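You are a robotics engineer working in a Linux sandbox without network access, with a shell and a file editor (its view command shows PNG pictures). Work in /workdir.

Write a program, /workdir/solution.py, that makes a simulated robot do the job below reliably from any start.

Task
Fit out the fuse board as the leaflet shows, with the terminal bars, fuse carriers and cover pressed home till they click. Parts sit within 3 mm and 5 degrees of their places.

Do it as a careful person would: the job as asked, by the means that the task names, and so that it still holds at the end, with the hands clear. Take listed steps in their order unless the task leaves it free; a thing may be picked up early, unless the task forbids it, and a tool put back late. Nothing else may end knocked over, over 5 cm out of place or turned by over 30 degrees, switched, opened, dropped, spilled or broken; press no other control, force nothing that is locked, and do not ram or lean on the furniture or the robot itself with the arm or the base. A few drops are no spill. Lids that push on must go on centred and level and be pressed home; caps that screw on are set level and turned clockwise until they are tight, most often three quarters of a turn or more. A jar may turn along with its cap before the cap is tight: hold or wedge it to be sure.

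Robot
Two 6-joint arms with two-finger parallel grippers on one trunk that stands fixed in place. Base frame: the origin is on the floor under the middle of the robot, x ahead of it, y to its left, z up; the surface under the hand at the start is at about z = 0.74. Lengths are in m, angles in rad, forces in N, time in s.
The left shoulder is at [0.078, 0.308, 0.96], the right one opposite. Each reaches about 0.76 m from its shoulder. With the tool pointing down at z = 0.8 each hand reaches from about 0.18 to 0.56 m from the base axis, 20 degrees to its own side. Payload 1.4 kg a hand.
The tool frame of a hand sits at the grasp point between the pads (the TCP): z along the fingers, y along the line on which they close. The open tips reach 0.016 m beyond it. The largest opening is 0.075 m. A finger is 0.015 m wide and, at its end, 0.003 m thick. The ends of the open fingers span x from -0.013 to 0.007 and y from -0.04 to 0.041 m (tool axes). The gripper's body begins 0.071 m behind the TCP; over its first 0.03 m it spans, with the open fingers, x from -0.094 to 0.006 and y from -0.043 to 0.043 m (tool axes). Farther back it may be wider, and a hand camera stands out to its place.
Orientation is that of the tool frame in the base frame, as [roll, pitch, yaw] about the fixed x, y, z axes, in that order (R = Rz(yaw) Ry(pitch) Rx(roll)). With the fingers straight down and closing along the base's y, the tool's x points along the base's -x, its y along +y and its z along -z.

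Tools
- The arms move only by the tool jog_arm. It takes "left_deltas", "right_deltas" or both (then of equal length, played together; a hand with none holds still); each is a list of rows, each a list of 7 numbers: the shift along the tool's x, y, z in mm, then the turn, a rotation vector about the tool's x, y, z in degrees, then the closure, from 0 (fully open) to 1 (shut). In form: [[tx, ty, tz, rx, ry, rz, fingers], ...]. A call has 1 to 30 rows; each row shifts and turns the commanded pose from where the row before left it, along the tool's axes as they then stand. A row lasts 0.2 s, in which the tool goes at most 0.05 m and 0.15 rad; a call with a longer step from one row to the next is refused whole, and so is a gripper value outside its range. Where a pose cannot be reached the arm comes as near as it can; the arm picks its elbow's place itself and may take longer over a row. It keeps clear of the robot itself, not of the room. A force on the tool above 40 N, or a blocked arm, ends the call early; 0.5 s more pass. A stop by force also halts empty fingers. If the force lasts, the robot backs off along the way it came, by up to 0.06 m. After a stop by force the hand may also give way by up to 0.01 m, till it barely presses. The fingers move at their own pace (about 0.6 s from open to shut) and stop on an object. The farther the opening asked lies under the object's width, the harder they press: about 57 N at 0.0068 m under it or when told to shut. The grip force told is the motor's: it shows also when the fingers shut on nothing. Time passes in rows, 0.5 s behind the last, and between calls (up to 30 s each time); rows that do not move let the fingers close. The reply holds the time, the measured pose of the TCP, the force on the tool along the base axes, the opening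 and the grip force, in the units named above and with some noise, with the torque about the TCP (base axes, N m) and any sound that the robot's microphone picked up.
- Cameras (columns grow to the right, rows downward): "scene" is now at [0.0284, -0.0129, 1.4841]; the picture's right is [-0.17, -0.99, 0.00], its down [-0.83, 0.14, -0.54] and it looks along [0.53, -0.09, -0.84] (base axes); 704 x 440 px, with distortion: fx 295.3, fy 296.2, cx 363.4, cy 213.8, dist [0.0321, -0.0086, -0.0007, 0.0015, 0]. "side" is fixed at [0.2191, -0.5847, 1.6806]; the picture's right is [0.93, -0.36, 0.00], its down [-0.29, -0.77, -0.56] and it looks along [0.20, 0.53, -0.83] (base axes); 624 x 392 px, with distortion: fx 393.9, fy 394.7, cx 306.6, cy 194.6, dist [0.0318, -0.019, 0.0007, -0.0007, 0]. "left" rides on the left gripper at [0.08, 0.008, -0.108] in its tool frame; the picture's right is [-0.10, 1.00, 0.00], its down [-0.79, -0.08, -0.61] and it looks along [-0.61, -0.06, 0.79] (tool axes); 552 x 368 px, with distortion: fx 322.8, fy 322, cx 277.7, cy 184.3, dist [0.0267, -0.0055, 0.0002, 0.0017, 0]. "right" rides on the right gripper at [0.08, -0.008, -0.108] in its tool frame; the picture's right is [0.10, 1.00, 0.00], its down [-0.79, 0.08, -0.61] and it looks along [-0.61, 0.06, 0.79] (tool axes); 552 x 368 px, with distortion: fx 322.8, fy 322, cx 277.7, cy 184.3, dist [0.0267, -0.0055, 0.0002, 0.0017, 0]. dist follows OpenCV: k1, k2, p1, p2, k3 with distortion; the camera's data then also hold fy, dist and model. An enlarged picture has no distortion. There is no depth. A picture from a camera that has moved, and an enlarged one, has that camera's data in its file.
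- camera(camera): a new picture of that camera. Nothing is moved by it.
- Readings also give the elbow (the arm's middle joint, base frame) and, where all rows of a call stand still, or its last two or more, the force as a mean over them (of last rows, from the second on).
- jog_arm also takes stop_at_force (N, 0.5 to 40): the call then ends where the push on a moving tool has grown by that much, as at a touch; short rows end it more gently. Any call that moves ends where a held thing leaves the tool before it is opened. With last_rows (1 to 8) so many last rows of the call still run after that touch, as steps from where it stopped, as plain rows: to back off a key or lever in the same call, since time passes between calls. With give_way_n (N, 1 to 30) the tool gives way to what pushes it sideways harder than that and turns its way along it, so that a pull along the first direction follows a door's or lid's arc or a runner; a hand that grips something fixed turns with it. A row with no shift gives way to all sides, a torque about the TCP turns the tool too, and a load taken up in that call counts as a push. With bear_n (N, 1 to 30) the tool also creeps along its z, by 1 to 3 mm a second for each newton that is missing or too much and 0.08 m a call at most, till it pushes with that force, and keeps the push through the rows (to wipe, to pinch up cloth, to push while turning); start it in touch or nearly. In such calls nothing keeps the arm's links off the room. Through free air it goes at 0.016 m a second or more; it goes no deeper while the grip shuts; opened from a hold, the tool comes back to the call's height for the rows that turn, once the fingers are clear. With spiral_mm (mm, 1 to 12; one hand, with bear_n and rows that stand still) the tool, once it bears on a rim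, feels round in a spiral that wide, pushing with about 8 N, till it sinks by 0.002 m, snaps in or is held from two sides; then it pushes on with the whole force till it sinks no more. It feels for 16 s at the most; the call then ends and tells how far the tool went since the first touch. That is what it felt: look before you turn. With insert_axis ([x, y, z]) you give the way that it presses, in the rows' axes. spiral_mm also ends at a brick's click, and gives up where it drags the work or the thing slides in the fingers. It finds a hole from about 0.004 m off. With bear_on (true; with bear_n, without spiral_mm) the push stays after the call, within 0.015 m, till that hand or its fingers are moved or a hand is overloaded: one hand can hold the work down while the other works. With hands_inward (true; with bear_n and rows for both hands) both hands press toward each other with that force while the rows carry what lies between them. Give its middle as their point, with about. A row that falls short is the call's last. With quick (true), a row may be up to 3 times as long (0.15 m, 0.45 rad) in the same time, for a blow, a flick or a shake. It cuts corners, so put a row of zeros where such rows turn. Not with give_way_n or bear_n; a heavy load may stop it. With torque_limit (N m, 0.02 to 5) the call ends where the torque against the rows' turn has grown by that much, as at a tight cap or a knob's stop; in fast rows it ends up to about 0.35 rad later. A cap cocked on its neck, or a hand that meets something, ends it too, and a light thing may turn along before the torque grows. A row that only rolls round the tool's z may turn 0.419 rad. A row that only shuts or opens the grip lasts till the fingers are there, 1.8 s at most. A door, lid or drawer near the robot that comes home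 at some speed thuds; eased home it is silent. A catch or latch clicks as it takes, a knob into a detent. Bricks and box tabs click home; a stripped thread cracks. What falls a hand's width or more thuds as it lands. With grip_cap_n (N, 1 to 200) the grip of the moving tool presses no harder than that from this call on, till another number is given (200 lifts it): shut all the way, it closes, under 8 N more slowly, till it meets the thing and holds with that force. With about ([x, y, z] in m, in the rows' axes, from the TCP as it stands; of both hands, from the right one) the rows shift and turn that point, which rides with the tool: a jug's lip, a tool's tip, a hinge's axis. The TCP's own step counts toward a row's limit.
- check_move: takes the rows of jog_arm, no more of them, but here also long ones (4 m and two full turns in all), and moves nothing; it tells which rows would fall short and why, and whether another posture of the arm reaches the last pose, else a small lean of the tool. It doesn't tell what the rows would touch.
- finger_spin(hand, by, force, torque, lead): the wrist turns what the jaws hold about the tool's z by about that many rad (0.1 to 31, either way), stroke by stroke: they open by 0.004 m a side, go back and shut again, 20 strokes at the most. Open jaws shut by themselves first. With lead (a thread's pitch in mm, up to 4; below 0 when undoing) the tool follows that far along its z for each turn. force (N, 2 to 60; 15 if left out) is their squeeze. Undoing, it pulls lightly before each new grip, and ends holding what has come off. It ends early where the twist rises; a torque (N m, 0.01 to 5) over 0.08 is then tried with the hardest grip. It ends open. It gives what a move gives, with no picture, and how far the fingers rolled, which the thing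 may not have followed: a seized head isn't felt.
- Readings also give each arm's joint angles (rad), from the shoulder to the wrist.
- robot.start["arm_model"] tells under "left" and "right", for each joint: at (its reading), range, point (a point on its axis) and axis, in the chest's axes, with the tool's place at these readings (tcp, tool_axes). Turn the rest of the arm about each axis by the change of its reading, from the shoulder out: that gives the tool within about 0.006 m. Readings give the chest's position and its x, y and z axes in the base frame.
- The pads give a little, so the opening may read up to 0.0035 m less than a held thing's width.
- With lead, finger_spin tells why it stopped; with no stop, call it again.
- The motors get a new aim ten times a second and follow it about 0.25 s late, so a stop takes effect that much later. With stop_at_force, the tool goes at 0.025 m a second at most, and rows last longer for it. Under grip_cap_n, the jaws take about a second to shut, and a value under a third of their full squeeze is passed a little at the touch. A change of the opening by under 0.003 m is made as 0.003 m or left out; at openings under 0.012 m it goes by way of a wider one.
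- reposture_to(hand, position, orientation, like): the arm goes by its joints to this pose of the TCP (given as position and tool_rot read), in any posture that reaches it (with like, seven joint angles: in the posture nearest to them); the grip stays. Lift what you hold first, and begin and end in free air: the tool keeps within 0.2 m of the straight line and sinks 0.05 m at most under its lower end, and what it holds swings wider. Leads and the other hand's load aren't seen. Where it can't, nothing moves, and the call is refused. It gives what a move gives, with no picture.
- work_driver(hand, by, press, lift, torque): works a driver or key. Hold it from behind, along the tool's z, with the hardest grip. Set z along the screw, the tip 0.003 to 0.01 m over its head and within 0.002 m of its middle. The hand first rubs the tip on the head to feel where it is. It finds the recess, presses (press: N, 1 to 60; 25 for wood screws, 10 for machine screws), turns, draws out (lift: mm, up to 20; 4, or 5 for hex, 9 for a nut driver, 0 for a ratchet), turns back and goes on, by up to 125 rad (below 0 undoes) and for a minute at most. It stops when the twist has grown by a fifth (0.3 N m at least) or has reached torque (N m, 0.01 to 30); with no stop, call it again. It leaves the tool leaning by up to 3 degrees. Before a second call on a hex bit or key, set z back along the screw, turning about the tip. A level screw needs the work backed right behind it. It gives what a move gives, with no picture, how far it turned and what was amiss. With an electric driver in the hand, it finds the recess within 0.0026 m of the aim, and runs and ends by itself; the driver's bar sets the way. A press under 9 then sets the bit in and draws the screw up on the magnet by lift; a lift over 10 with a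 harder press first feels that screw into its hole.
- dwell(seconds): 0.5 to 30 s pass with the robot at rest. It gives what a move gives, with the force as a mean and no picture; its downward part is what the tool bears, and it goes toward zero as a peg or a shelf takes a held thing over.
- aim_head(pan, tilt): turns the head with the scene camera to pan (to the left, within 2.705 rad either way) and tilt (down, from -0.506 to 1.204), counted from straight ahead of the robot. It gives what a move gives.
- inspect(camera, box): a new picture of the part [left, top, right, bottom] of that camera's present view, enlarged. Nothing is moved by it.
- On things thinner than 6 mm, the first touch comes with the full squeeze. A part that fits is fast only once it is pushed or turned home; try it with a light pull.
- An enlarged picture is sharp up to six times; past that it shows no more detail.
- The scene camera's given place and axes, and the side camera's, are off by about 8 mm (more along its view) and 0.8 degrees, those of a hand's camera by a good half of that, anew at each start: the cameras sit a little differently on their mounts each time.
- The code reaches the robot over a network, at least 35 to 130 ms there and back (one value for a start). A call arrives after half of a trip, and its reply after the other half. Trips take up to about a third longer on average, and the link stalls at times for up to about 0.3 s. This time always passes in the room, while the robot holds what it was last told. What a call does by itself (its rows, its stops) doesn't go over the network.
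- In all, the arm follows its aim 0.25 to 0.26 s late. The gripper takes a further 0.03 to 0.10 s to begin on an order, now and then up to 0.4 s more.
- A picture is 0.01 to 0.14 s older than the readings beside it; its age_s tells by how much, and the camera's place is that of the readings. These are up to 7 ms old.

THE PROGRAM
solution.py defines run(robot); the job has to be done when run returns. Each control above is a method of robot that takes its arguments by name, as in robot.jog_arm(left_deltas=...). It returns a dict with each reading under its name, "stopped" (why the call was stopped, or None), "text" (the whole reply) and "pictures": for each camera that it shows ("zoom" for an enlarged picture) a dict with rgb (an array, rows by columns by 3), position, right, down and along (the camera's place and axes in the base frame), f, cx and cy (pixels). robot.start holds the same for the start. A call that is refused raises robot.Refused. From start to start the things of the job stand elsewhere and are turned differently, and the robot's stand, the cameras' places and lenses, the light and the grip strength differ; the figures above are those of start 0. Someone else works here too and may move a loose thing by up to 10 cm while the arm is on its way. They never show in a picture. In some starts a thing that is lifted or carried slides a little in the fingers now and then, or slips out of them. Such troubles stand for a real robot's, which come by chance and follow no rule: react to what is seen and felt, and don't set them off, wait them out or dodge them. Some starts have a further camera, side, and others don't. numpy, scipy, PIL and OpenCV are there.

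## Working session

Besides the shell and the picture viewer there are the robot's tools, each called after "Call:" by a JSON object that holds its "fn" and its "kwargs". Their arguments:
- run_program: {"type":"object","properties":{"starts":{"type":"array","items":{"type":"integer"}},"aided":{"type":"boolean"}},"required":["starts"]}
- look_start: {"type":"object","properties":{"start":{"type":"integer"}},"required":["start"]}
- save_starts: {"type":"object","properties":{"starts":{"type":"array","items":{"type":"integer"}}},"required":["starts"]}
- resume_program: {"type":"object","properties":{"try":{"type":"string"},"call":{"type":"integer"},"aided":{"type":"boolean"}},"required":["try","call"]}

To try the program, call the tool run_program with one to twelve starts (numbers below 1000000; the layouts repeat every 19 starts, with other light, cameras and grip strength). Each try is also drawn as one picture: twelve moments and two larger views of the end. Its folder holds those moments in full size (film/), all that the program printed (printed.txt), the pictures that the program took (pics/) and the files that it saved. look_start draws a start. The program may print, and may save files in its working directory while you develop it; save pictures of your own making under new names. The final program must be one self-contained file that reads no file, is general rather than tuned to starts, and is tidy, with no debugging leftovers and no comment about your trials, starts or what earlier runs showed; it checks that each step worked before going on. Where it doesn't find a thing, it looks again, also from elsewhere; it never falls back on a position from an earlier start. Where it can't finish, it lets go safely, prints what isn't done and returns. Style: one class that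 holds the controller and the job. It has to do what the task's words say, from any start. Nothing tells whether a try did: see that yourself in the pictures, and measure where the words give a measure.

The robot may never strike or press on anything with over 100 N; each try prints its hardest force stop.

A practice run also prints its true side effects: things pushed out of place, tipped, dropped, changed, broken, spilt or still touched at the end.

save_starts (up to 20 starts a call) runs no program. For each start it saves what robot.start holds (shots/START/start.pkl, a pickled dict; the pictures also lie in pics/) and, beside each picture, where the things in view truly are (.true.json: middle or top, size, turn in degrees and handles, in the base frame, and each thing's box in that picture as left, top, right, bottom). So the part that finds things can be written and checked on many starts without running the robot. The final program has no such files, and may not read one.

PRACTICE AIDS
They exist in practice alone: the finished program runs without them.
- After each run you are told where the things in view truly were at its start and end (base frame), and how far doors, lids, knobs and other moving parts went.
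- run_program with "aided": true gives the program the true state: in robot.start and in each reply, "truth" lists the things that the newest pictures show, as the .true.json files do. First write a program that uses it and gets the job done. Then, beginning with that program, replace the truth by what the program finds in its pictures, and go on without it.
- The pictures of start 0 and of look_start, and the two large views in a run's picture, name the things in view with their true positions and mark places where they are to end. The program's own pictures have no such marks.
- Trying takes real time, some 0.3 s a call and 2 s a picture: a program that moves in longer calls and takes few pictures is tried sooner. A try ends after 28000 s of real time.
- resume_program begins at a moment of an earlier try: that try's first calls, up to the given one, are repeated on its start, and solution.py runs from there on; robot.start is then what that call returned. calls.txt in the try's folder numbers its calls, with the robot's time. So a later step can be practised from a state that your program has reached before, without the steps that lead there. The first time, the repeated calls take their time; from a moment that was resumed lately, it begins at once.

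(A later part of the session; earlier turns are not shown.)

```bash
cd /workdir; sed -n 1,400p src/f_job.py
```

```text
# ---------------------------------------------------------------- the controller and the job

LEANS = (-35, -30, -25, -20, -15, -10, 0, 10, 15, 20, 25, 30, 35, 40, 44, 48, 52, 56, 60, 64)
DOWN = 5.0    # a shield that stands no higher over its seat than this is all the way in
FLEX = 0.45    # mm for each newton by which the arm bends without its readings showing it
AIMS = ((-0.6, 0), (-2.2, 0), (1.2, 0), (-0.6, 2), (-0.6, -2), (-4, 0), (3, 0),
        (-2.5, 2), (-2.5, -2), (1.2, 2), (1.2, -2), (-0.6, 0))    # where to try when a part lands on a rim
NUDGES = ((0, 0), (-4, 0), (4, 0), (0, 2), (0, -2))    # sideways forces that free a part hanging on an edge
PUSHES = (4, 10, 14, 18, 21, 24, 27, 30)    # the forces with which the fingertips press a part home
GRIP_DOUBT = spread((0.6, 1.8, 1.5), (1.5, 1, 1))    # of a part's pose in the hand
SLIDE_DOUBT = spread((0.3, 5, 4), (9, 1, 1))    # and what is added to that if the part has slid
FREE_PLACES = list(product((360, 405, 470), range(-120, 361, 60)))    # where parts may be put down on the way
FAR = 560.0    # a part that lies farther ahead may be out of a plain grip's reach
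SHAKE = (0, 0.5, -0.5, 0.5, -0.5, 0)    # small rolls of the hand, which free the joints from their friction


class FuseBoardJob:
    """Steps that fail raise RuntimeError; the hand then lets go, looks again and tries anew."""

    def __init__(self, robot):
        self.robot = robot
        self.sizes = {name: picture["rgb"].shape[1::-1] for name, picture in robot.start["pictures"].items()}
        self.arms = [make_arm(name, robot.start) for name in ("left", "right")]
        self.seats, self.loose, self.rack, self.mirages, self.doubted = seats(), [], [], [], set()
        self.board = self.leaflet = self.head = self.whole = self.working = self.pressed = None
        self.take_readings(robot.start)
        for arm in self.arms:
            arm.aim = arm.read
            arm.eye = inverse(make_view(robot.start["pictures"][arm.name]).told) @ arm.read

    # ------------------------------------------------------------ moving

    def take_readings(self, reply):
        if self.pressed is not None and any(sound in str(reply.get("heard")) for sound in ("snap", "click")):
            self.pressed.filled = self.pressed.done = True
        for arm in self.arms:
            axes = Rotation.from_euler("xyz", reply[f"{arm.name}_tool_rot"]).as_matrix()
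            arm.read = frame(np.array(reply[f"{arm.name}_position"]) * 1000, axes)
            arm.joints = solve(arm, arm.read, np.array(reply[f"{arm.name}_joint angles"])[JOINTS])[0]
            arm.pose = true_pose(arm, arm.joints)
            arm.opening = reply[f"{arm.name}_opening"] * 1000
            arm.force = np.array(reply[f"{arm.name}_ft_force"])

    def send(self, arm, aims=(), pace=30.0, still=0, pushing=False):
        """Leads the command through poses, in rows rounded as the robot rounds them; False if a push is stopped."""
        rows = []
        for aim in aims:
            start, twist = arm.aim, between(arm.aim, aim)
            count = int(max(np.linalg.norm(twist[:3]) / pace, np.linalg.norm(twist[3:]) / 0.12)) + 1
            for n in range(1, count + 1):
                row = between(arm.aim, start @ step(twist * n / count))
                rows.append([*row[:3].round(1), *np.degrees(row[3:]).round(2), arm.closure])
                arm.aim = arm.aim @ frame(rows[-1][:3]) @ spin(*rows[-1][3:6])
        rows = np.array(rows + [[0] * 6 + [arm.closure]] * still, float).tolist()
        for first in range(0, len(rows), 30):
            reply = self.robot.jog_arm(**{f"{arm.name}_deltas": rows[first:first + 30]})
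            self.take_readings(reply)
            if reply["stopped"] or "out of reach" in reply["text"]:
                self.hold_still(arm, reply)
                if pushing and reply["stopped"]:
                    return False
                raise RuntimeError(f"the {arm.name} arm was stopped: {reply['stopped'] or 'out of reach'}")
        return True

    def hold_still(self, arm, reply):
        """A stop changes the command by an unknown amount; this sets it to the pose of the reply."""
        arm.aim = arm.read
        with suppress(self.robot.Refused):
            self.take_readings(self.robot.reposture_to(
                hand=arm.name, position=reply[f"{arm.name}_position"], orientation=reply[f"{arm.name}_tool_rot"],
                like=reply[f"{arm.name}_joint angles"]))

    def set_fingers(self, arm, opening):
        arm.closure = float(np.clip(1 - opening / FULL_OPENING, 0, 1))
        for _ in range(3):
            with suppress(RuntimeError):
                return self.send(arm, still=3)
        raise RuntimeError(f"the {arm.name} fingers do not move")

    def reach(self, arm, target):
        joints, room = joints_for(arm, target)
        if room < 2:
            raise RuntimeError(f"the {arm.name} arm cannot reach {target[:3, 3].round()}")
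        return joints

    def command(self, arm, target, force=0.0, point=None, aside=(0, 0)):
        """The command that holds the tool at a pose while a point of it pushes down, and perhaps aside."""
        joints = self.reach(arm, target)
        weight = 0 if arm.held is None else KINDS[arm.held.thing.kind].weight
        lead = give(arm, joints, (*aside, weight - force), (0, 0, 0) if point is None else point - target[:3, 3])
        return frame(arm.trim) @ forward(arm, np.clip(joints + lead, arm.low + 0.02, arm.high - 0.02))[0]

    def glide(self, arm, target, pace=10.0, shake=SHAKE):
        """Goes straight to a nearby pose; gives how far the tool stays off, along the base axes."""
        aim = self.command(arm, target)
        self.send(arm, [aim @ spin(z=roll) for roll in shake], pace)
        return (arm.pose - target)[:3, 3]

    def settle(self, arm, target, within=1.0, pace=10.0, rounds=5):
        """Glides to a pose and trims the command until the tool is there."""
        for count in range(rounds):
            miss = self.glide(arm, target, pace)
            note('  settle', miss) #DEV
            if np.linalg.norm(miss[:2]) < within and abs(miss[2]) < 2 + within:
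                break
            arm.trim = np.clip(arm.trim - (0.4 if count else 0.15) * miss, (-4, -4, -4), (4, 4, 12))
        return miss

    def rise(self, arm, height, pace=6.0):
        """Goes straight up, and a little towards the robot if the arm is at full stretch."""
        target = drawn_back(arm, raised(arm.pose, height), 7)
        for _ in range(3):
            if self.glide(arm, target, pace, SHAKE[-3:])[2] > -4:
                break

    def sweep(self, arm, *stations, pace=35.0):
        """A free move by the joints, through these joint angles."""
        path = [solve(arm, arm.aim, arm.joints)[0]]
        for joints in np.clip(stations, arm.low + 0.04, arm.high - 0.04):
            path += list(np.linspace(path[-1], joints, int(np.abs(joints - path[-1]).max() / 0.11) + 2)[1:])
        arm.trim = np.zeros(3)
        self.send(arm, [forward(arm, joints)[0] for joints in path[1:]], pace)

    def known(self, without=None):
        things = [(thing.model, thing.pose) for thing in self.loose if thing is not without]
        return [(self.board_model(), self.board), self.leaflet, *things]

    def obstacles(self, without=None):
        return self.known(without) + self.rack

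    def travel(self, arm, target):
        """Goes to a pose over everything in between, and not along the leaflet at the back."""
        points = hand_points(FULL_OPENING * (1 - arm.closure) if arm.held is None else arm.opening)
        if arm.held is not None:
            points = np.r_[points, apply(arm.held.pose, surface_points(arm.held.model))]
        start, obstacles = arm.pose, self.obstacles()
        drawn = [frame((min(0, 600 - pose[0, 3]), 0, 0)) @ pose for pose in (start, target)]
        way = [start, *drawn, target] if np.linalg.norm((start - target)[:2, 3]) > 60 else [start, target]
        level = min(max(start[2, 3], target[2, 3]), min(start[2, 3], target[2, 3]) + 60)
        floor = TABLE_Z + (62 if len(way) > 2 else 15)
        for lift in (0, 12, 25, 40, 55, 70, 90, 115):
            stations = [joints_for(arm, drawn_back(arm, raised(pose, max(0, level + lift - pose[2, 3])), 11))[0]
                        for pose in way]
            swept = np.concatenate([apply(true_pose(arm, joints), points)
                                    for a, b in zip(stations, stations[1:])
                                    for joints in np.linspace(a, b, int(np.abs(a - b).max() / 0.04) + 2)])
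            if swept[:, 2].min() > floor and clearance(swept, obstacles) > 12:
                break
        pace = 35 if arm.held is None else 25
        if level + lift > start[2, 3] + 10:
            self.sweep(arm, stations[0], pace=pace)
        self.sweep(arm, *stations[1:], pace=pace)
        if np.linalg.norm((true_pose(arm, stations[-1]) - target)[:3, 3]) > 2:
            self.sweep(arm, self.reach(arm, target), pace=15)

    def park(self, arm):
        """Takes the hand out of the head camera's view and out of the other hand's way."""
        target = pointing((170, arm.side * 540, 950), arm.side * 45)
        if self.board is None:
            self.sweep(arm, self.reach(arm, target))
        elif np.linalg.norm((arm.pose - target)[:3, 3]) > 60:
            self.travel(arm, target)

    def approach(self, arm, target, opening):
        """Parks the other hand and brings this one, empty, to a pose."""
        self.park(self.arms[arm is self.arms[0]])
        self.working, arm.closure = arm, float(1 - opening / FULL_OPENING)
        self.travel(arm, target)

    def bear(self, arm, target, force, point=None, aside=(0, 0)):
        """Pushes a point down with a force; gives how far the tool is off the target."""
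        aim = self.command(arm, target, force, point, aside)
        kept_up = self.send(arm, [aim @ spin(z=roll) for roll in SHAKE[-3:]], pace=10, pushing=True)
        miss = (arm.pose - target)[:3, 3] + (0, 0, FLEX * force * kept_up)
        note('bear', force, np.array(aside, float), arm.force, miss, between(target, arm.pose)[3:] * 57.3, self.pressed and self.pressed.done) #DEV
        return miss

    def strength(self, arm, target, point):
        """The hardest push that the arm can keep up in this pose."""
        return MOST_GIVE / np.abs(give(arm, joints_for(arm, target)[0], (0, 0, -1), point - target[:3, 3])).max()

    # ------------------------------------------------------------ seeing

    def picture(self, camera, box=None):
        box = (0, 0, *self.sizes[camera]) if box is None else box
        return make_view(self.robot.inspect(camera=camera, box=[int(side) for side in box])["pictures"]["zoom"])

    def zoom_on(self, name, whole, camera, middle, reach):
        """An enlarged part of a camera's whole picture that holds the table this far round a point."""
        box = np.array(list(product((-1, 1), (-1, 1), (0, 1)))) * (*reach, 50) + (*middle[:2], TABLE_Z)
        pixels = project(whole, apply(inverse(camera), box))
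        low, high = np.clip(pixels.min(0), 0, whole.size - 30), np.clip(pixels.max(0), 30, whole.size)
        return self.picture(name, np.minimum([*low, *high], self.sizes[name] * 2))

    def board_model(self, without=None):
        blocks = board_blocks()
        for seat in self.seats:
            if seat.filled and seat is not without:
                shape = KINDS[seat.kind]
                size = np.abs(seat.pose[:3, :3] @ shape.size)
                blocks.append(block(*apply(seat.pose, (0, 0, shape.base)), size, seat.colour, shape.radius, 0.4))
        return solid(blocks)

    def find_the_board(self):
        """Finds the board, from it the head camera's true pose, and the leaflet behind it."""
        for pan, tilt in ((0.0, 0.95), (0.15, 0.9), (-0.15, 1.0)):
            self.take_readings(self.robot.aim_head(pan=pan, tilt=tilt))
            self.whole = self.picture("scene")
            rough = find_board(self.whole)
            if rough is None:
                continue
            view = self.zoom_on("scene", self.whole, self.whole.told, rough[:3, 3], (110, 215))
            fit = locate(view, self.board_model(), inverse(view.told) @ rough, spread(8, 1.5))
            if fit.quality > 0.5:
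                board = levelled(view.told @ fit.pose, TABLE_Z)
                self.head = board @ inverse(fit.pose)
                self.leaflet = find_leaflet(self.whole, self.head, board)
                if self.leaflet is not None:
                    self.board = board
                    return
        raise RuntimeError("the board and its leaflet are not to be seen")

    def unseen(self):
        """The kinds and colours of the parts that are neither on the board nor known to lie elsewhere."""
        wanted = Counter((seat.kind, seat.colour) for seat in self.seats if not seat.filled)
        return list((wanted - Counter((thing.kind, thing.colour) for thing in self.loose)).elements())

    def chart(self, views, camera, spared=()):
        """The map of some pictures without the things that are known already, save their boxes of some colours."""
        views, spared = [copied(view) for view in views], [RGB[colour] for colour in spared]
        for view, (model, pose) in product(views, self.known() + self.mirages):
            for span, colour in zip(model.span, model.colour):
                if tuple(colour) not in spared:
                    hide(view, apply(inverse(camera) @ pose, list(product(*span))), 1)
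        return table_map(views, camera)

    def take_stock(self, name, whole, camera, views, untouched=()):
        """Adds the parts that a camera's pictures show; it looks closely at those that may have fallen."""
        for thing in find_parts(self.chart(views, camera), self.unseen()):
            if (thing.kind, thing.colour) not in self.doubted or any(same_place(thing, other) for other in untouched):
                self.loose.append(thing)
            elif thing.kind == "cover":
                thing.flat, thing.doubt = False, ASKEW_DOUBT
                self.loose.append(thing)
        note('stock', len(self.loose), self.unseen()) #DEV
        for kind, colour in (part for part in self.unseen() if part in self.doubted and part[0] != "cover"):
            things = [examine(self.zoom_on(name, whole, camera, point, (60, 60)), camera, kind, colour, point, self.obstacles())
                      for point in patches(self.chart(views, camera, ("wood", "housing")), colour)]
            for t in things: note('  fallen', t.score, t.flat, apply(t.pose, middle_of(kind)[:3, 3]), t.pose[2, :3], heading(t.pose @ lie_of(t.pose))) #DEV
            self.loose += sorted((thing for thing in things if thing.score > 0.25), key=lambda thing: thing.score)[-1:]

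    def survey(self):
        """Finds the parts that are not yet on the board; the hands look for those hidden from the head."""
        for arm in self.arms:
            self.park(arm)
        self.doubted |= {(thing.kind, thing.colour) for thing in self.loose if thing.handled}
        untouched, self.loose = [thing for thing in self.loose if not thing.handled], []
        views = [self.zoom_on("scene", self.whole, self.head, (550, y), (260, 240)) for y in (-340, 0, 340)]
        self.take_stock("scene", self.whole, self.head, views, untouched)
        self.mirages = []
        note('survey', len(self.loose)) #DEV
        for arm, (x, y) in product(self.arms[::-1], ((540, 470), (540, 380), (530, 290), (490, 200), (440, 110))):
            if self.unseen():
                self.approach(arm, drawn_back(arm, pointing((x, arm.side * y, 880), -arm.side * 80), 12), 0)
                view = self.look(arm)
                self.take_stock(arm.name, view, arm.pose @ inverse(arm.eye), [view], untouched)
        self.doubted |= set(self.unseen())
        racked = [(solid(rack_blocks()), thing.pose) for thing in self.loose if thing.ground == "wood"]
        self.rack = max(racked, self.rack, key=len)

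    def calibrate_camera(self, arm):
        """Finds where the hand's camera truly sits from the fingertips, which stay dark on any background."""
        def misfit(twist):
            return np.r_[(project(view, apply(arm.eye @ step(twist), tips)) - found).ravel(),
                         twist[:3] * 0.05, twist[3:] * 40]
        self.set_fingers(arm, FULL_OPENING)
        tips, pictures = (APEX + (0, arm.opening / 2, 0)) * [(1, -1, 1), (1, 1, 1)], []
        for x, y, lean in ((300, 350, -10), (280, 280, -15), (260, 380, -20), (330, 420, -5), (250, 310, -10)):
            self.sweep(arm, self.reach(arm, pointing((x, arm.side * y, 930), 0, lean)))
            view = self.picture(arm.name)
            pictures.append(view.rgb)
            view.rgb = np.max(pictures, 0)
            found = [find_apex(view, pixel) for pixel in project(view, apply(arm.eye, tips))]
            if len(pictures) >= 3 and all(pixel is not None for pixel in found):
                result = least_squares(misfit, np.zeros(6))
                note('eye', result.x * DEG, result.cost) #DEV
                if result.cost < 1.0:
                    arm.eye = arm.eye @ step(result.x)
                    return
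        raise RuntimeError(f"the {arm.name} fingertips are not to be seen")

    def calibrate_arm(self, arm):
        """Looks at the board from several postures to learn the arm's errors."""
        self.park(self.arms[arm is self.arms[0]])
        good = 0
        for x, y, z, yaw, lean in ((80, -60, 160, 0, 15), (30, -30, 125, 0, 35), (110, -40, 120, 75, -20),
                                   (100, -70, 140, -25, 10), (60, -50, 170, 20, 25), (20, -80, 150, 0, 20)):
            target = pointing(apply(self.board, (-arm.side * x, y, z)), arm.side * yaw, lean)
            self.sweep(arm, self.reach(arm, drawn_back(arm, target, 14)))
            good += self.sight_board(arm, self.look(arm), tries=1200 if good else 3000) is not None
            if good == 3:
                return
        raise RuntimeError(f"the {arm.name} camera does not make out the board")

    def look(self, arm):
        view = self.picture(arm.name)
        hide_hand(view, arm.eye, arm.opening)
        return view

    def sight_board(self, arm, view, covered=(), tries=800):
        """Learns from the board where the arm is; gives the board's pose in the camera's frame, or None."""
        view = copied(view)
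        if len(covered):
            hide(view, covered, 6)
        doubt, tool = tool_doubt(arm), inverse(self.board) @ arm.pose
        fit = locate(view, self.board_model(), arm.eye @ inverse(tool), carried(doubt, tool), tries=tries)
        seen = self.board @ inverse(fit.pose) @ arm.eye
        cov, surprise = carried(fit.cov, inverse(seen) @ self.board), between(arm.pose, seen)
        note('board', fit.match, fit.quality, surprise * DEG, np.sqrt(np.diag(cov)) * DEG) #DEV
        if fit.match < 0.5 or fit.quality < 0.45 or surprise @ np.linalg.solve(doubt + cov, surprise) > 50:
            return None
        learn(arm, seen, cov)
        arm.pose = true_pose(arm, arm.joints)
        return fit.pose

    def sight_loose(self, arm, thing, closely=None):
        """A loose part's pose as this arm has to reckon with it here; closely: its pose in the last sighting."""
        view, camera, lie = self.look(arm), arm.eye @ inverse(arm.pose), lie_of(thing.pose)
        around = self.known(thing) if thing.ground == "wood" else self.obstacles(thing)
        others = [(model, camera @ place) for model, place in around
                  if np.linalg.norm((place - thing.pose)[:2, 3]) < 90 + 0.9 * model.span.max()]
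        doubt = carried(tool_doubt(arm), inverse(thing.pose @ lie) @ arm.pose) + thing.doubt
        guesses = [] if closely is None else [(closely, spread(1.5, (0.4, 0.4, 2) if thing.flat else 2))]
        for pose, cov in (*guesses, (thing.pose, doubt)):
            fit = locate_part(view, turned_model(thing.model, lie), camera @ pose @ lie, cov, others, tries=600)
            note('loose', fit.match, fit.quality, between(camera @ pose @ lie, fit.pose) * DEG) #DEV
            if fit.match > 0.5 and fit.quality > 0.45:
                pose = inverse(camera) @ fit.pose @ lie.T
                pose = levelled(pose) if thing.flat else pose
                thing.pose = raised(pose, thing.pose[2, 3] - pose[2, 3])
                return pose
        if thing.score is not None:
            self.mirages.append((thing.model, thing.pose))
        raise RuntimeError(f"the {thing.colour} {thing.kind} is not where it was")

    def sight_held(self, arm, view):
        """Measures anew how the part lies in the hand, where it may have slid; tells whether it was made out."""
        held = arm.held
        others = [(self.board_model(), arm.eye @ inverse(arm.pose) @ self.board)]
        near = locate(view, held.model, arm.eye @ held.gripped, GRIP_DOUBT, others, tries=500)
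        far = locate_part(view, held.model, arm.eye @ held.gripped, GRIP_DOUBT + SLIDE_DOUBT, others, tries=500)
        for fit in near, far: note('held', fit.match, fit.quality, between(arm.eye @ held.gripped, fit.pose) * DEG) #DEV
        fit = far if far.match + far.quality > near.match + near.quality + 0.22 else near
        if fit.quality > 0.4:
            held.pose = inverse(arm.eye) @ fit.pose
        return fit.quality > 0.4

    def sight_seated(self, arm, seat):
        """The pose, in its seat's frame, of a part that has been let go there; None if it is not made out."""
        view, model = self.look(arm), part_model(seat.kind, seat.colour)
        place = arm.eye @ inverse(arm.pose) @ self.board @ seat.pose
        board = self.sight_board(arm, view, apply(raised(place, 2), corners(model)[::len(model.span)]))
        board = place @ inverse(seat.pose) if board is None else board
        for doubt in spread((0.8, 1, 2.5), (4, 3, 1)), spread((3, 1.5, 2.5), (4, 9, 1)):
            fit = locate(view, model, board @ raised(seat.pose, 1), doubt, [(self.board_model(seat), board)], tries=500)
            note('seated', fit.match, fit.quality, between(board @ seat.pose, fit.pose) * DEG) #DEV
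            if fit.quality > 0.4:
                return inverse(board @ seat.pose) @ fit.pose
        return None

    def lies_flat(self, arm, seat):
        pose = self.sight_seated(arm, seat)
        return pose is not None and np.linalg.norm(pose[:3, 3]) < 2.5 and pose[2, 2] > np.cos(np.radians(4))

    # ------------------------------------------------------------ planning

    def strain(self, arm, tool, opening, obstacles, least_room=9):
        """A cost for a tool pose, from the room that joints and hand have and from mishaps at like poses."""
        points = apply(tool, hand_points(opening))
        if points[:, 2].min() < TABLE_Z - 3.5 or np.linalg.norm(apply(tool, WRIST) - arm.points[0]) > WRIST_REACH:
            return np.inf
        room = joints_for(arm, raised(tool, 10))[1]
        gap = clearance(points, obstacles) if room > least_room else 0
        shunned = sum(15 + 25 * (np.linalg.norm(between(pose, tool)[3:]) < 0.15)
                      for pose in arm.failures if np.linalg.norm((pose - tool)[:3, 3]) < 30)
        return np.inf if gap < 0.5 else 0.15 * max(0, 22 - room) ** 2 + 8 * max(0, 3 - gap) + shunned

    def hands(self, least=-90, most=90):
        return [(number, lean) for number in (0, 1) for lean in LEANS if least <= lean <= most]

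    def ways_to_take(self, thing, pose, hands, slants=()):
        """The best grip on a thing at this pose, for each (arm's number, lean) that has one."""
        around, points, ways = self.obstacles(thing), surface_points(thing.model), {}
        slants = slants if pose[2, 2] > 0.999 else ()
        slants = [(0, 0), *dict.fromkeys((a * roll, b * skew) for roll, skew in slants for a in (-1, 1) for b in (-1, 1)
                                         if clearance(apply(pose @ spin(z=b * skew), points), around) > 4)]
        for hand, (roll, skew), flip, slack in product(hands, slants, (0, 180), (14, 8)):
            cost, best = 1.5 * abs(roll) + 0.7 * abs(skew) + 14 - slack, ways.get(hand, Record(cost=np.inf))
            if cost < best.cost:
                grip = grasp(thing.kind, hand[1], flip, roll, skew)
```

```bash
cd /workdir; sed -n 400,780p src/f_job.py; cat src/dev.py
```

```text
                grip = grasp(thing.kind, hand[1], flip, roll, skew)
                opening = opening_for(thing.kind, hand[1], roll, skew, slack)
                cost += self.strain(self.arms[hand[0]], pose @ grip, opening, around)
                if cost < best.cost:
                    ways[hand] = Record(cost=cost, grip=grip, hold=grasp(thing.kind, hand[1]),
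                                        width=KINDS[thing.kind].size[0], opening=opening)
                    ways[hand].roll, ways[hand].skew = roll, skew #DEV
        return ways

    def ways_to_set(self, thing, goal, hands, tilts=()):
        """The best turn of a held thing at its goal, for each (arm's number, lean) that has one."""
        width, around, ways = KINDS[thing.kind].size[0], self.obstacles(thing), {}
        for (number, lean), flip, tilt in product(hands, (0, 180), both_ways(tilts)):
            turned = spin(z=flip) @ frame((0, 0, 0.09 * abs(tilt))) @ spin(y=tilt)
            tool = raised(goal @ turned @ grasp(thing.kind, lean), 3)
            cost = self.strain(self.arms[number], tool, width + 2, around) + 3 * abs(tilt) + 0.5 * abs(lean - 5)
            if cost < ways.get((number, lean), Record(cost=np.inf)).cost:
                ways[number, lean] = Record(cost=cost, turned=turned)
        return ways

    def plan(self, thing, takings, settings):
        """The best pair of a way to take a thing and a way to set it down, or None."""
        return cheapest(Record(thing=thing, arm=self.arms[number], lean=lean, take=take, spot=None,
                               turned=settings[number, lean].turned,
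                               cost=take.cost + settings[number, lean].cost + 10 * (self.arms[number] is not self.working))
                        for (number, lean), take in takings.items() if (number, lean) in settings)

    def plan_relay(self, thing, settings):
        """A plan that takes a thing, lying as it does, to a free spot from where it could be fitted if upright."""
        shape, middle, lie = KINDS[thing.kind], middle_of(thing.kind), lie_of(thing.pose)
        upright, (width, _, height) = middle @ lie @ inverse(middle), shape.size @ np.abs(lie[:3, :3])
        takings = self.ways_to_take(thing, thing.pose @ upright, self.hands(), shape.slants)
        hands = sorted(takings, key=lambda hand: takings[hand].cost + 0.5 * abs(hand[1]))[:3]
        around, points, plans = self.obstacles(thing), surface_points(thing.model), []
        for place, yaw in product(FREE_PLACES, (-90, -45, 0, 45)) if hands else ():
            spot = frame((*place, TABLE_Z + shape.below + (height - shape.size[2]) / 2)) @ spin(z=yaw)
            if clearance(apply(spot, points), around) > 25:
                there = self.plan(thing, takings, self.ways_to_set(thing, spot, hands))
                onward = there and self.plan(thing, self.ways_to_take(thing, spot, settings), settings)
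                if onward:
                    there.spot, there.turned = spot @ inverse(upright), upright @ there.turned @ inverse(upright)
                    there.cost += onward.cost + 0.03 * np.linalg.norm((spot - thing.pose)[:2, 3])
                    plans.append(there)
        for take in takings.values():
            take.grip, take.hold = upright @ take.grip, upright @ take.hold
            take.width, take.opening = width, min(take.opening + width - take.width, FULL_OPENING)
        return cheapest(plans)

    def ways_to_turn(self, thing, pose, places, most):
        """Plans, the best first, that lay a thing down at some place with at most so many turns left to do."""
        around, plans = self.obstacles(thing), []
        for rest, arm in product(resting_poses(thing.kind), self.arms):
            turns, takings = turns_left(thing.kind, rest), {}
            for take in all_grips(thing.kind) if turns <= most else ():
                cost = take.cost + awkwardness(pose @ take.grip, take.opening) + awkwardness(rest @ take.grip, take.opening)
                best = takings.get(take.way, (np.inf,))[0]
                if cost < best and (cost := cost + self.strain(arm, pose @ take.grip, take.opening, around, 13)) < best:
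                    takings[take.way] = cost, take
            takings = sorted(takings.values(), key=lambda pair: pair[0])[:6]
            for place, yaw in product(places, range(0, 360, 30)):
                spot = frame((*place, 0)) @ spin(z=yaw) @ rest
                plans.append(cheapest(
                    Record(thing=thing, arm=arm, take=take, spot=spot, turned=np.eye(4), place=place, turns=turns,
                           cost=cost + 50 * turns + self.strain(arm, spot @ take.grip, take.opening, around, 13))
                    for cost, take in takings))
        return sorted((plan for plan in plans if plan and plan.cost < np.inf), key=lambda plan: plan.cost)

    def plan_turn(self, thing, settings):
        """A plan that lays a fallen or hemmed-in part down where it can be fitted from, or else turned further."""
        around = self.obstacles(thing)
        places = [place for place in FREE_PLACES if clearance(np.array([(*place, TABLE_Z + 8)]), around, 50) == 50]
        places = sorted(places, key=lambda place: np.linalg.norm(place - thing.pose[:2, 3]))[:7]
        plans = self.ways_to_turn(thing, thing.pose, places, turns_left(thing.kind, thing.pose) + (not thing.flat))
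        for plan in plans[:80]:
            if self.plan(thing, self.ways_to_take(thing, plan.spot, settings), settings):
                return plan
        return next((plan for plan in plans[:80] if self.ways_to_turn(thing, plan.spot, [plan.place], plan.turns - 1)), None)

    def plan_drag(self, thing):
        """A plan that hooks a far part from behind and draws it nearer along the table."""
        around, plans, near_enough = self.obstacles(thing), [], min(660, thing.pose[0, 3] - 60)
        for arm, lean, flip, beyond in product(self.arms, range(-58, 59, 4), (0, 180), (10, 7, 4)):
            lie = lie_of(thing.pose) @ spin(z=flip)
            grip, back = hook(thing.kind, lie, lean, beyond), -np.sign(lean) * levelled(thing.pose @ lie)[:3, 0]
            cost = self.strain(arm, thing.pose @ grip, 0, around, 4) if abs(lean) > 20 else np.inf
            for length in range(15, 151, 15) if cost < np.inf else ():
                pose = frame(back * length) @ thing.pose
                if (clearance(apply(pose, surface_points(thing.model)), around) < 18
                        or self.strain(arm, pose @ grip, 0, around, 4) == np.inf):
                    break
                plans.append(Record(thing=thing, arm=arm, grip=grip, shift=back * length,
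                                    cost=cost + 0.5 * abs(lean) - 3 * beyond + max(pose[0, 3], near_enough) + 0.1 * length))
        return cheapest(plans)

    # ------------------------------------------------------------ handling parts

    def holds(self, arm):
        return arm.held is not None and abs(arm.opening + 1 - arm.held.width) < 3

    def pick(self, plan):
        """Takes a part and lifts it; gives False if, seen from near, it calls for another plan."""
        arm, thing, take = plan.arm, plan.thing, plan.take
        arm.goal = thing.pose @ take.grip
        over = depth_of_grip(thing.model, thing.pose, arm.goal, take.width) + 9
        self.approach(arm, drawn_back(arm, raised(arm.goal, over + 16), 9), take.opening)
        pose = self.sight_loose(arm, thing)
        if joints_for(arm, raised(pose @ take.grip, 10))[1] < 6:
            return False
        self.settle(arm, drawn_back(arm, raised(pose @ take.grip, over), 5), 2.0)
        target, thing.handled = self.sight_loose(arm, thing, pose) @ take.grip, True
        miss = self.settle(arm, target, 1.2, pace=3, rounds=4)
        if miss[2] > 3.2:
            raise RuntimeError(f"the fingers do not get down beside the {thing.colour} {thing.kind}")
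        self.set_fingers(arm, 0)
        note('gripped', miss, arm.opening) #DEV
        held = frame(-miss @ target[:3, :3] * (1, 0, 1)) @ inverse(take.hold)
        after = make_thing(thing.kind, thing.colour, *((thing.pose, thing.ground) if plan.spot is None else [plan.spot]))
        rest = arm.joints if plan.spot is None else joints_for(arm, plan.spot @ plan.turned @ inverse(held))[0]
        arm.held = Record(thing=after, model=part_model(thing.kind, thing.colour), width=take.width,
                          pose=held, gripped=held, rest=rest)
        after.handled = True
        if not self.holds(arm):
            arm.held = None
            self.set_fingers(arm, max(take.opening, arm.opening + 6))
            raise RuntimeError(f"the fingers missed the {thing.colour} {thing.kind}")
        self.loose = [other for other in self.loose if other is not thing]
        self.send(arm, [self.command(arm, drawn_back(arm, raised(arm.pose, KINDS[thing.kind].below + rise), 5))
                        for rise in (3, 8, 14, 22)], pace=5)
        if not self.holds(arm):
            raise RuntimeError(f"the {thing.colour} {thing.kind} has slipped out of the hand")
        return True

    def let_go(self, arm, target, slack):
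        """Keeps the part lightly down on its place, opens the fingers a little and takes them straight up."""
        with suppress(RuntimeError):
            self.send(arm, [self.command(arm, target, 1.2)], pace=15)
        note('eased', (arm.pose - target)[:3, 3]) #DEV
        held, arm.held = arm.held, None
        self.set_fingers(arm, held.width + slack)
        self.rise(arm, depth_of_grip(held.model, target @ held.pose, target, held.width) + 16, pace=4)

    def put_down(self, arm):
        """Stands the held part on its resting place on the table, or in the rack's slots."""
        thing, below, goal = arm.held.thing, KINDS[arm.held.thing.kind].below, true_pose(arm, arm.held.rest)
        self.travel(arm, drawn_back(arm, raised(goal, below + 22), 9))
        for offset in AIMS if thing.ground == "wood" else [(0, 0)]:
            target = drawn_back(arm, frame((*offset, 0)) @ goal, 5)
            self.settle(arm, drawn_back(arm, raised(target, below + 8), 5), 1.0 if thing.ground == "wood" else 3.0)
            self.glide(arm, target, pace=2)
            if self.bear(arm, target, 2)[2] < 9:
                break
        thing.pose = levelled(arm.pose @ arm.held.pose, thing.pose[2, 3])
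        self.loose.append(thing)
        self.let_go(arm, target, 10)

    def drag(self, plan):
        """Hooks a part from behind with the shut fingers and draws it along the table."""
        arm, thing = plan.arm, plan.thing
        arm.goal = thing.pose @ plan.grip
        self.approach(arm, drawn_back(arm, raised(arm.goal, 30), 11), 0)
        pose = self.sight_loose(arm, thing)
        if joints_for(arm, raised(pose @ plan.grip, 10))[1] < 2.5:
            return
        self.settle(arm, raised(pose @ plan.grip, 14), 2.0)
        target = self.sight_loose(arm, thing, pose) @ plan.grip
        self.glide(arm, target, pace=3)
        note('hooked', (arm.pose - target)[:3, 3]) #DEV
        self.send(arm, [self.command(arm, frame(plan.shift * share) @ target, 1.5) for share in np.linspace(0, 1, 8)],
                  pace=6)
        note('dragged', (arm.pose - target)[:3, 3], arm.force) #DEV
        self.rise(arm, 30)
        thing.pose = frame(plan.shift) @ thing.pose
        self.sight_loose(arm, thing)

    def line_up(self, arm, place, height):
        """Holds the part true over a place; gives the tool's pose for the part at that place."""
        for count in range(4):
            self.settle(arm, raised(place @ inverse(arm.held.pose), height + (0 if count else 5)), 1.0 if count else 2.5)
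            view = self.look(arm)
            seen = self.sight_held(arm, view)
            board = self.sight_board(arm, view, apply(arm.eye @ arm.held.pose, corners(arm.held.model)))
            if seen and board is not None and count:
                note('off', (self.board @ inverse(board) @ arm.eye @ arm.held.pose - place)[:3, 3]) #DEV
                break
        target = place @ inverse(arm.held.pose)
        if np.linalg.norm((arm.pose - target)[:2, 3]) > 1:
            self.settle(arm, raised(target, height))
        return target

    def press_in(self, arm, target, seat):
        """Lowers the held part into its seat and presses it down; the seat is filled if it goes in."""
        shape, self.pressed = KINDS[seat.kind], seat
        point = apply(target @ arm.held.pose, (0, 0, shape.base + shape.size[2] / 2))
        self.glide(arm, target, pace=2)
        height = self.bear(arm, target, 4, point)[2]
        if height > shape.caught:
            return
        most = max(1.25 * self.strength(arm, target, point), 11)
        for force in (force for force in shape.pushes if force <= most and not seat.done):
            for aside in NUDGES:
                height = self.bear(arm, target, force, point, aside)[2]
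                if height < shape.firm or seat.done:
                    break
        seat.filled = seat.done or height < shape.firm

    def insert(self, seat, plan):
        """Fits the held part into its seat, trying all round the aim if it lands on a rim."""
        arm, shape, place = plan.arm, KINDS[seat.kind], self.board @ seat.pose @ plan.turned
        target = arm.goal = place @ inverse(arm.held.pose)
        mishaps = 0
        for offset in AIMS:
            try:
                if np.linalg.norm((arm.pose - target)[:2, 3]) > 20:
                    self.travel(arm, raised(target, shape.entry + 16))
                target = self.line_up(arm, frame((*offset, 0)) @ place, shape.entry + 6)
                self.press_in(arm, target, seat)
            except RuntimeError as mishap:
                note('mishap', mishap) #DEV
                print(f"{seat.name}: {mishap}")
                arm.held.pose, mishaps = arm.held.gripped, mishaps + 1
                if not seat.filled:
                    self.retreat(arm)
            if seat.filled or not self.holds(arm) or mishaps == 4:
                break
        if not seat.filled:
            raise RuntimeError(f"the {seat.name} is not in")
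        self.let_go(arm, target, shape.release)
        if seat.kind == "shield":
            seat.done = self.lies_flat(arm, seat)
        else: self.lies_flat(arm, seat) #DEV

    def plan_push(self, seat, gripping):
        """The arm, tool pose and opening with which a part in its seat can be pressed hardest, and the point."""
        place, shape = self.board @ seat.pose, KINDS[seat.kind]
        point, leans = apply(place, (0, 0, shape.press[0])), range(0, 50, 5)
        if gripping:
            ways = [(raised(place @ grasp(seat.kind, lean, flip), 5), shape.size[0] + slack)
                    for lean, flip, slack in product(leans, (0, 180), (16, 6))]
        else:
            ways = [(poking(point, yaw, lean), shape.press[1]) for lean, yaw in product(leans, (-30, -15, 0, 15, 30))]
        around = [(self.board_model(seat), self.board), *self.obstacles()[1:]]
        return cheapest(Record(arm=arm, target=target, opening=opening, point=point,
                               cost=0.3 * self.strain(arm, raised(target, 4), opening, around) - 0.1 * opening
                               + 4 * (arm is not self.working) - self.strength(arm, target, point))
                        for arm, (target, opening) in product(self.arms, ways))

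    def push_home(self, seat):
        """Presses a part that lies in its seat, ever harder until it clicks.

        The fingertips do that from above; but they can tip a tall carrier over, so that is gripped if it will serve.
        """
        gripping = seat.kind == "carrier" and seat.pushed % 3 < 2
        plan = self.plan_push(seat, gripping)
        arm, target, seat.pushed = plan.arm, plan.target, seat.pushed + 1
        note('== push', seat.name, arm.name, gripping, plan.opening, between(pointing(plan.point), target)[3:] * 57.3, self.strength(arm, target, plan.point)) #DEV
        arm.goal, over = target, 14 + 6 * gripping
        self.approach(arm, raised(target, over + 14), plan.opening)
        pose = self.sight_seated(arm, seat)
        if seat.kind == "carrier" and pose is not None:
            target = frame(self.board[:3, 0] * apply(pose, (0, 0, top_of(seat.kind)))[0]) @ target
        self.settle(arm, raised(target, over), 1.0)
        self.pressed = seat
        first = self.glide(arm, target, pace=3)
        note('down', first) #DEV
        most = min(1.4 * self.strength(arm, target, plan.point) + 2, PUSHES[-1]) * (first[2] < 5 or not gripping)
        try:
            if gripping and most:
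                self.set_fingers(arm, 0)
            for force in (force for force in PUSHES if force <= most):
                miss = self.bear(arm, target, force, plan.point)
                seat.done |= seat.kind == "shield" and miss[2] < DOWN
                drift = np.abs((miss - first) @ self.board[:3, :2]) / (3 + 5 * gripping, 4 + 0.2 * force)
                if seat.done or drift.max() > 1 or not -8 < miss[2] < 13:
                    break
        finally:
            self.send(arm, [self.command(arm, raised(plan.target, -3 * gripping), 1.2 * gripping)], pace=15, pushing=True)
            self.set_fingers(arm, plan.opening)
        self.rise(arm, over + 11, pace=4)
        self.lies_flat(arm, seat) #DEV
        if not seat.done:
            raise RuntimeError(f"the {seat.name} does not click")

    def fill(self, seat):
        """Gets a fitting part into a seat, by way of the table if it lies awkwardly."""
        shape = KINDS[seat.kind]
        for _ in range(8):
            things = [thing for thing in self.loose if (thing.kind, thing.colour) == (seat.kind, seat.colour)]
            if not things:
                raise RuntimeError(f"there is no {seat.colour} {seat.kind} to be seen")
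            settings = self.ways_to_set(things[0], self.board @ seat.pose, self.hands(*shape.leans), shape.tilts)
            takings = [self.ways_to_take(thing, thing.pose, settings, () if shape.tilts else shape.slants) for thing in things]
            if plan := cheapest(self.plan(thing, ways, settings) for thing, ways in zip(things, takings)):
                note('==', seat.name, plan.arm.name, plan.lean, plan.take.roll, plan.take.skew, plan.take.opening, plan.cost, 'tilt', np.degrees(np.arcsin(plan.turned[2, 0]))) #DEV
                if self.pick(plan):
                    return self.insert(seat, plan)
                continue
            upright = [thing for thing in things if turns_left(seat.kind, thing.pose) == 0]
            far = [thing for thing in things if thing.pose[0, 3] > FAR and abs(thing.pose[2, 1]) < 0.3]
            if plan := (cheapest(self.plan_relay(thing, settings) for thing in upright)
                        or cheapest(self.plan_turn(thing, settings) for thing in things if seat.kind != "cover")
                        or cheapest(self.plan_relay(thing, settings) for thing in far if seat.kind == "bar")):
                note('== move', plan.thing.pose[:3, 3], plan.thing.pose[2, :3], plan.arm.name, getattr(plan.take, 'way', None) or (plan.lean, plan.take.roll, plan.take.skew), plan.take.opening, plan.cost, 'to', plan.spot[:3, 3], plan.spot[2, :3], (plan.thing.pose @ plan.take.grip)[:3, 2], (plan.spot @ plan.turned @ plan.take.hold)[:3, 2]) #DEV
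                if self.pick(plan):
                    self.put_down(plan.arm)
                    if plan.thing.pose[2, 2] < 0.99 or plan.spot[2, 2] < 0.99:
                        self.survey()
            elif plan := cheapest(self.plan_drag(thing) for thing in far):
                note('== drag', plan.thing.pose[:2, 3], plan.arm.name, plan.shift) #DEV
                self.drag(plan)
            else:
                break
        raise RuntimeError(f"the {seat.colour} {seat.kind} cannot be got at")

    def prepare(self):
        for arm in self.arms:
            self.calibrate_camera(arm)
            self.park(arm)
        self.find_the_board()
        for arm in self.arms:
            self.calibrate_arm(arm)
        self.survey()

    def retreat(self, arm):
        """Lifts the hand clear, also through the stops that friction causes at full stretch."""
        target = drawn_back(arm, raised(arm.pose, 30), 16)
        for _ in range(6):
            with suppress(RuntimeError):
                self.glide(arm, target, 6, [0])
                return

    def free_hand(self):
        """After a mishap: lifts the working hand clear and puts what it holds back where that came from."""
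        arm, self.pressed = self.working, None
        if arm is not None:
            self.retreat(arm)
            if self.holds(arm):
                self.put_down(arm)
            elif arm.held is not None:
                self.loose.append(arm.held.thing)
            arm.held = None

    def persist(self, seat, task, state):
        """Works on a seat until it is in this state, looking the table over again after each mishap."""
        for arm in self.arms:
            arm.failures = []
        for attempt in range(7):
            try:
                if attempt:
                    self.free_hand()
                    self.survey()
                if not getattr(seat, state):
                    task(seat)
                self.pressed = None
                return
            except RuntimeError as mishap:
                note('MISHAP', mishap) #DEV
                print(f"{seat.name}: {mishap}")
                if self.working is not None:
                    self.working.failures.append(self.working.goal)
        raise RuntimeError(f"the {seat.name} could not be fitted")

    def run(self):
        try:
            self.prepare()
            for seat in self.seats:
                self.persist(seat, self.fill, "filled")
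                self.persist(seat, self.push_home, "done")
        except RuntimeError as mishap:
            print(f"Stopping: {mishap}.")
            for _ in range(3):
                with suppress(RuntimeError):
                    self.free_hand()
        for arm in self.arms:
            with suppress(RuntimeError):
                self.park(arm)
        missing = [seat.name for seat in self.seats if not seat.done]
        print("Not done: " + ", ".join(missing) + "." if missing else "The fuse board is fitted out.")


def run(robot):
    FuseBoardJob(robot).run()
import pickle, time, traceback
DEG = np.array([1, 1, 1, 57.3, 57.3, 57.3])
LOG = Record(n=0, clock=0.0, fits=[], calls=[], lines=[], states={})
def note(*a):
    f = lambda x: ('[' + ' '.join(f'{v:.1f}' for v in x) + ']' if isinstance(x, np.ndarray) else f'{x:.2f}' if isinstance(x, (float, np.floating)) else str(x))
    LOG.lines.append(f'{LOG.n:4d} {LOG.clock:5.0f} ' + ' '.join(map(f, a)))
class Proxy:
    def __init__(s, robot): s._r = robot; s.start = robot.start; s.Refused = robot.Refused
    def __getattr__(s, name):
        def f(**k):
            LOG.n += 1
            r = getattr(s._r, name)(**k)
            if 'clock' in r:
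                LOG.clock = r['clock']
                LOG.calls.append((LOG.n, name, k, {a: b for a, b in r.items() if a not in ('pictures', 'text')}))
                odd = [l for l in r['text'].split('\n') if not l.startswith(('left_', 'right_', 'clock', 'chest', 'head pan', 'left joints', 'right joints', 'stops so far', 'truth'))]
                if odd: note('TEXT', ' / '.join(odd)[:300])
            elif 'pictures' in r: r['pictures']['zoom']['call'] = LOG.n
            return r
        return f
_make_view, _locate = make_view, locate
def make_view(p):
    v = _make_view(p); v.call = p.get('call'); return v
def locate(view, model, prior, cov, others=(), tries=1200):
    fit = _locate(view, model, prior, cov, others, tries)
    if tries != 300: LOG.fits.append(dict(call=view.call, free=cv2.imencode('.png', view.free)[1], model=model, prior=prior, cov=cov, others=others, tries=tries, fit=fit, line=len(LOG.lines)))
    return fit
def checkpoint(job):
    open('notes.txt', 'w').write('\n'.join(LOG.lines) + '\n')
    LOG.states[LOG.n] = pickle.dumps({k: v if k != 'whole' else Record(f=v.f, centre=v.centre, told=v.told, size=v.size) for k, v in vars(job).items() if k not in ('robot', 'prepare')})
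_fill = FuseBoardJob.fill
def fill(self, seat):
    self.send(self.arms[0], still=1); checkpoint(self); note('checkpoint'); return _fill(self, seat)
FuseBoardJob.fill = fill
_push = FuseBoardJob.push_home
def push_home(self, seat):
    self.send(self.arms[0], still=1); checkpoint(self); note('checkpoint'); return _push(self, seat)
FuseBoardJob.push_home = push_home
def script(job): job.run()
RESUME = None; FIRST = {}
def run(robot):
    try:
        if RESUME:
            import base64, zlib
            call, blob = RESUME[min(RESUME, key=lambda c: abs(c - robot.start['clock']))]
            job = FuseBoardJob.__new__(FuseBoardJob); vars(job).update(pickle.loads(zlib.decompress(base64.b64decode(blob)))); job.robot = Proxy(robot); LOG.n = call
            job.prepare = lambda: None; job.mirages = []
            if not hasattr(job, 'rack'):
                job.loose = [make_thing(t.kind, t.colour, t.pose, t.ground) for t in job.loose]; job.doubted = set()
                first = pickle.loads(zlib.decompress(base64.b64decode(FIRST[call]))) if call in FIRST else vars(job)
                job.rack = [(solid(rack_blocks()), t.pose) for t in first['loose'] if t.ground == 'wood']
            job.whole.size = np.array(job.sizes['scene'])
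            old = job.seats; job.seats = seats()
            for a, b in zip(old, job.seats): b.filled = a.filled; b.done = getattr(a, 'done', a.filled)
        else: job = FuseBoardJob(Proxy(robot))
        script(job)
    except Exception:
        note(traceback.format_exc()); print(traceback.format_exc()[-600:])
    finally:
        import resource; note('cpu', time.process_time(), 'MB', resource.getrusage(0).ru_maxrss / 1000)
        open('notes.txt', 'w').write('\n'.join(LOG.lines) + '\n'); pickle.dump(LOG, open('log.pkl', 'wb'))
```

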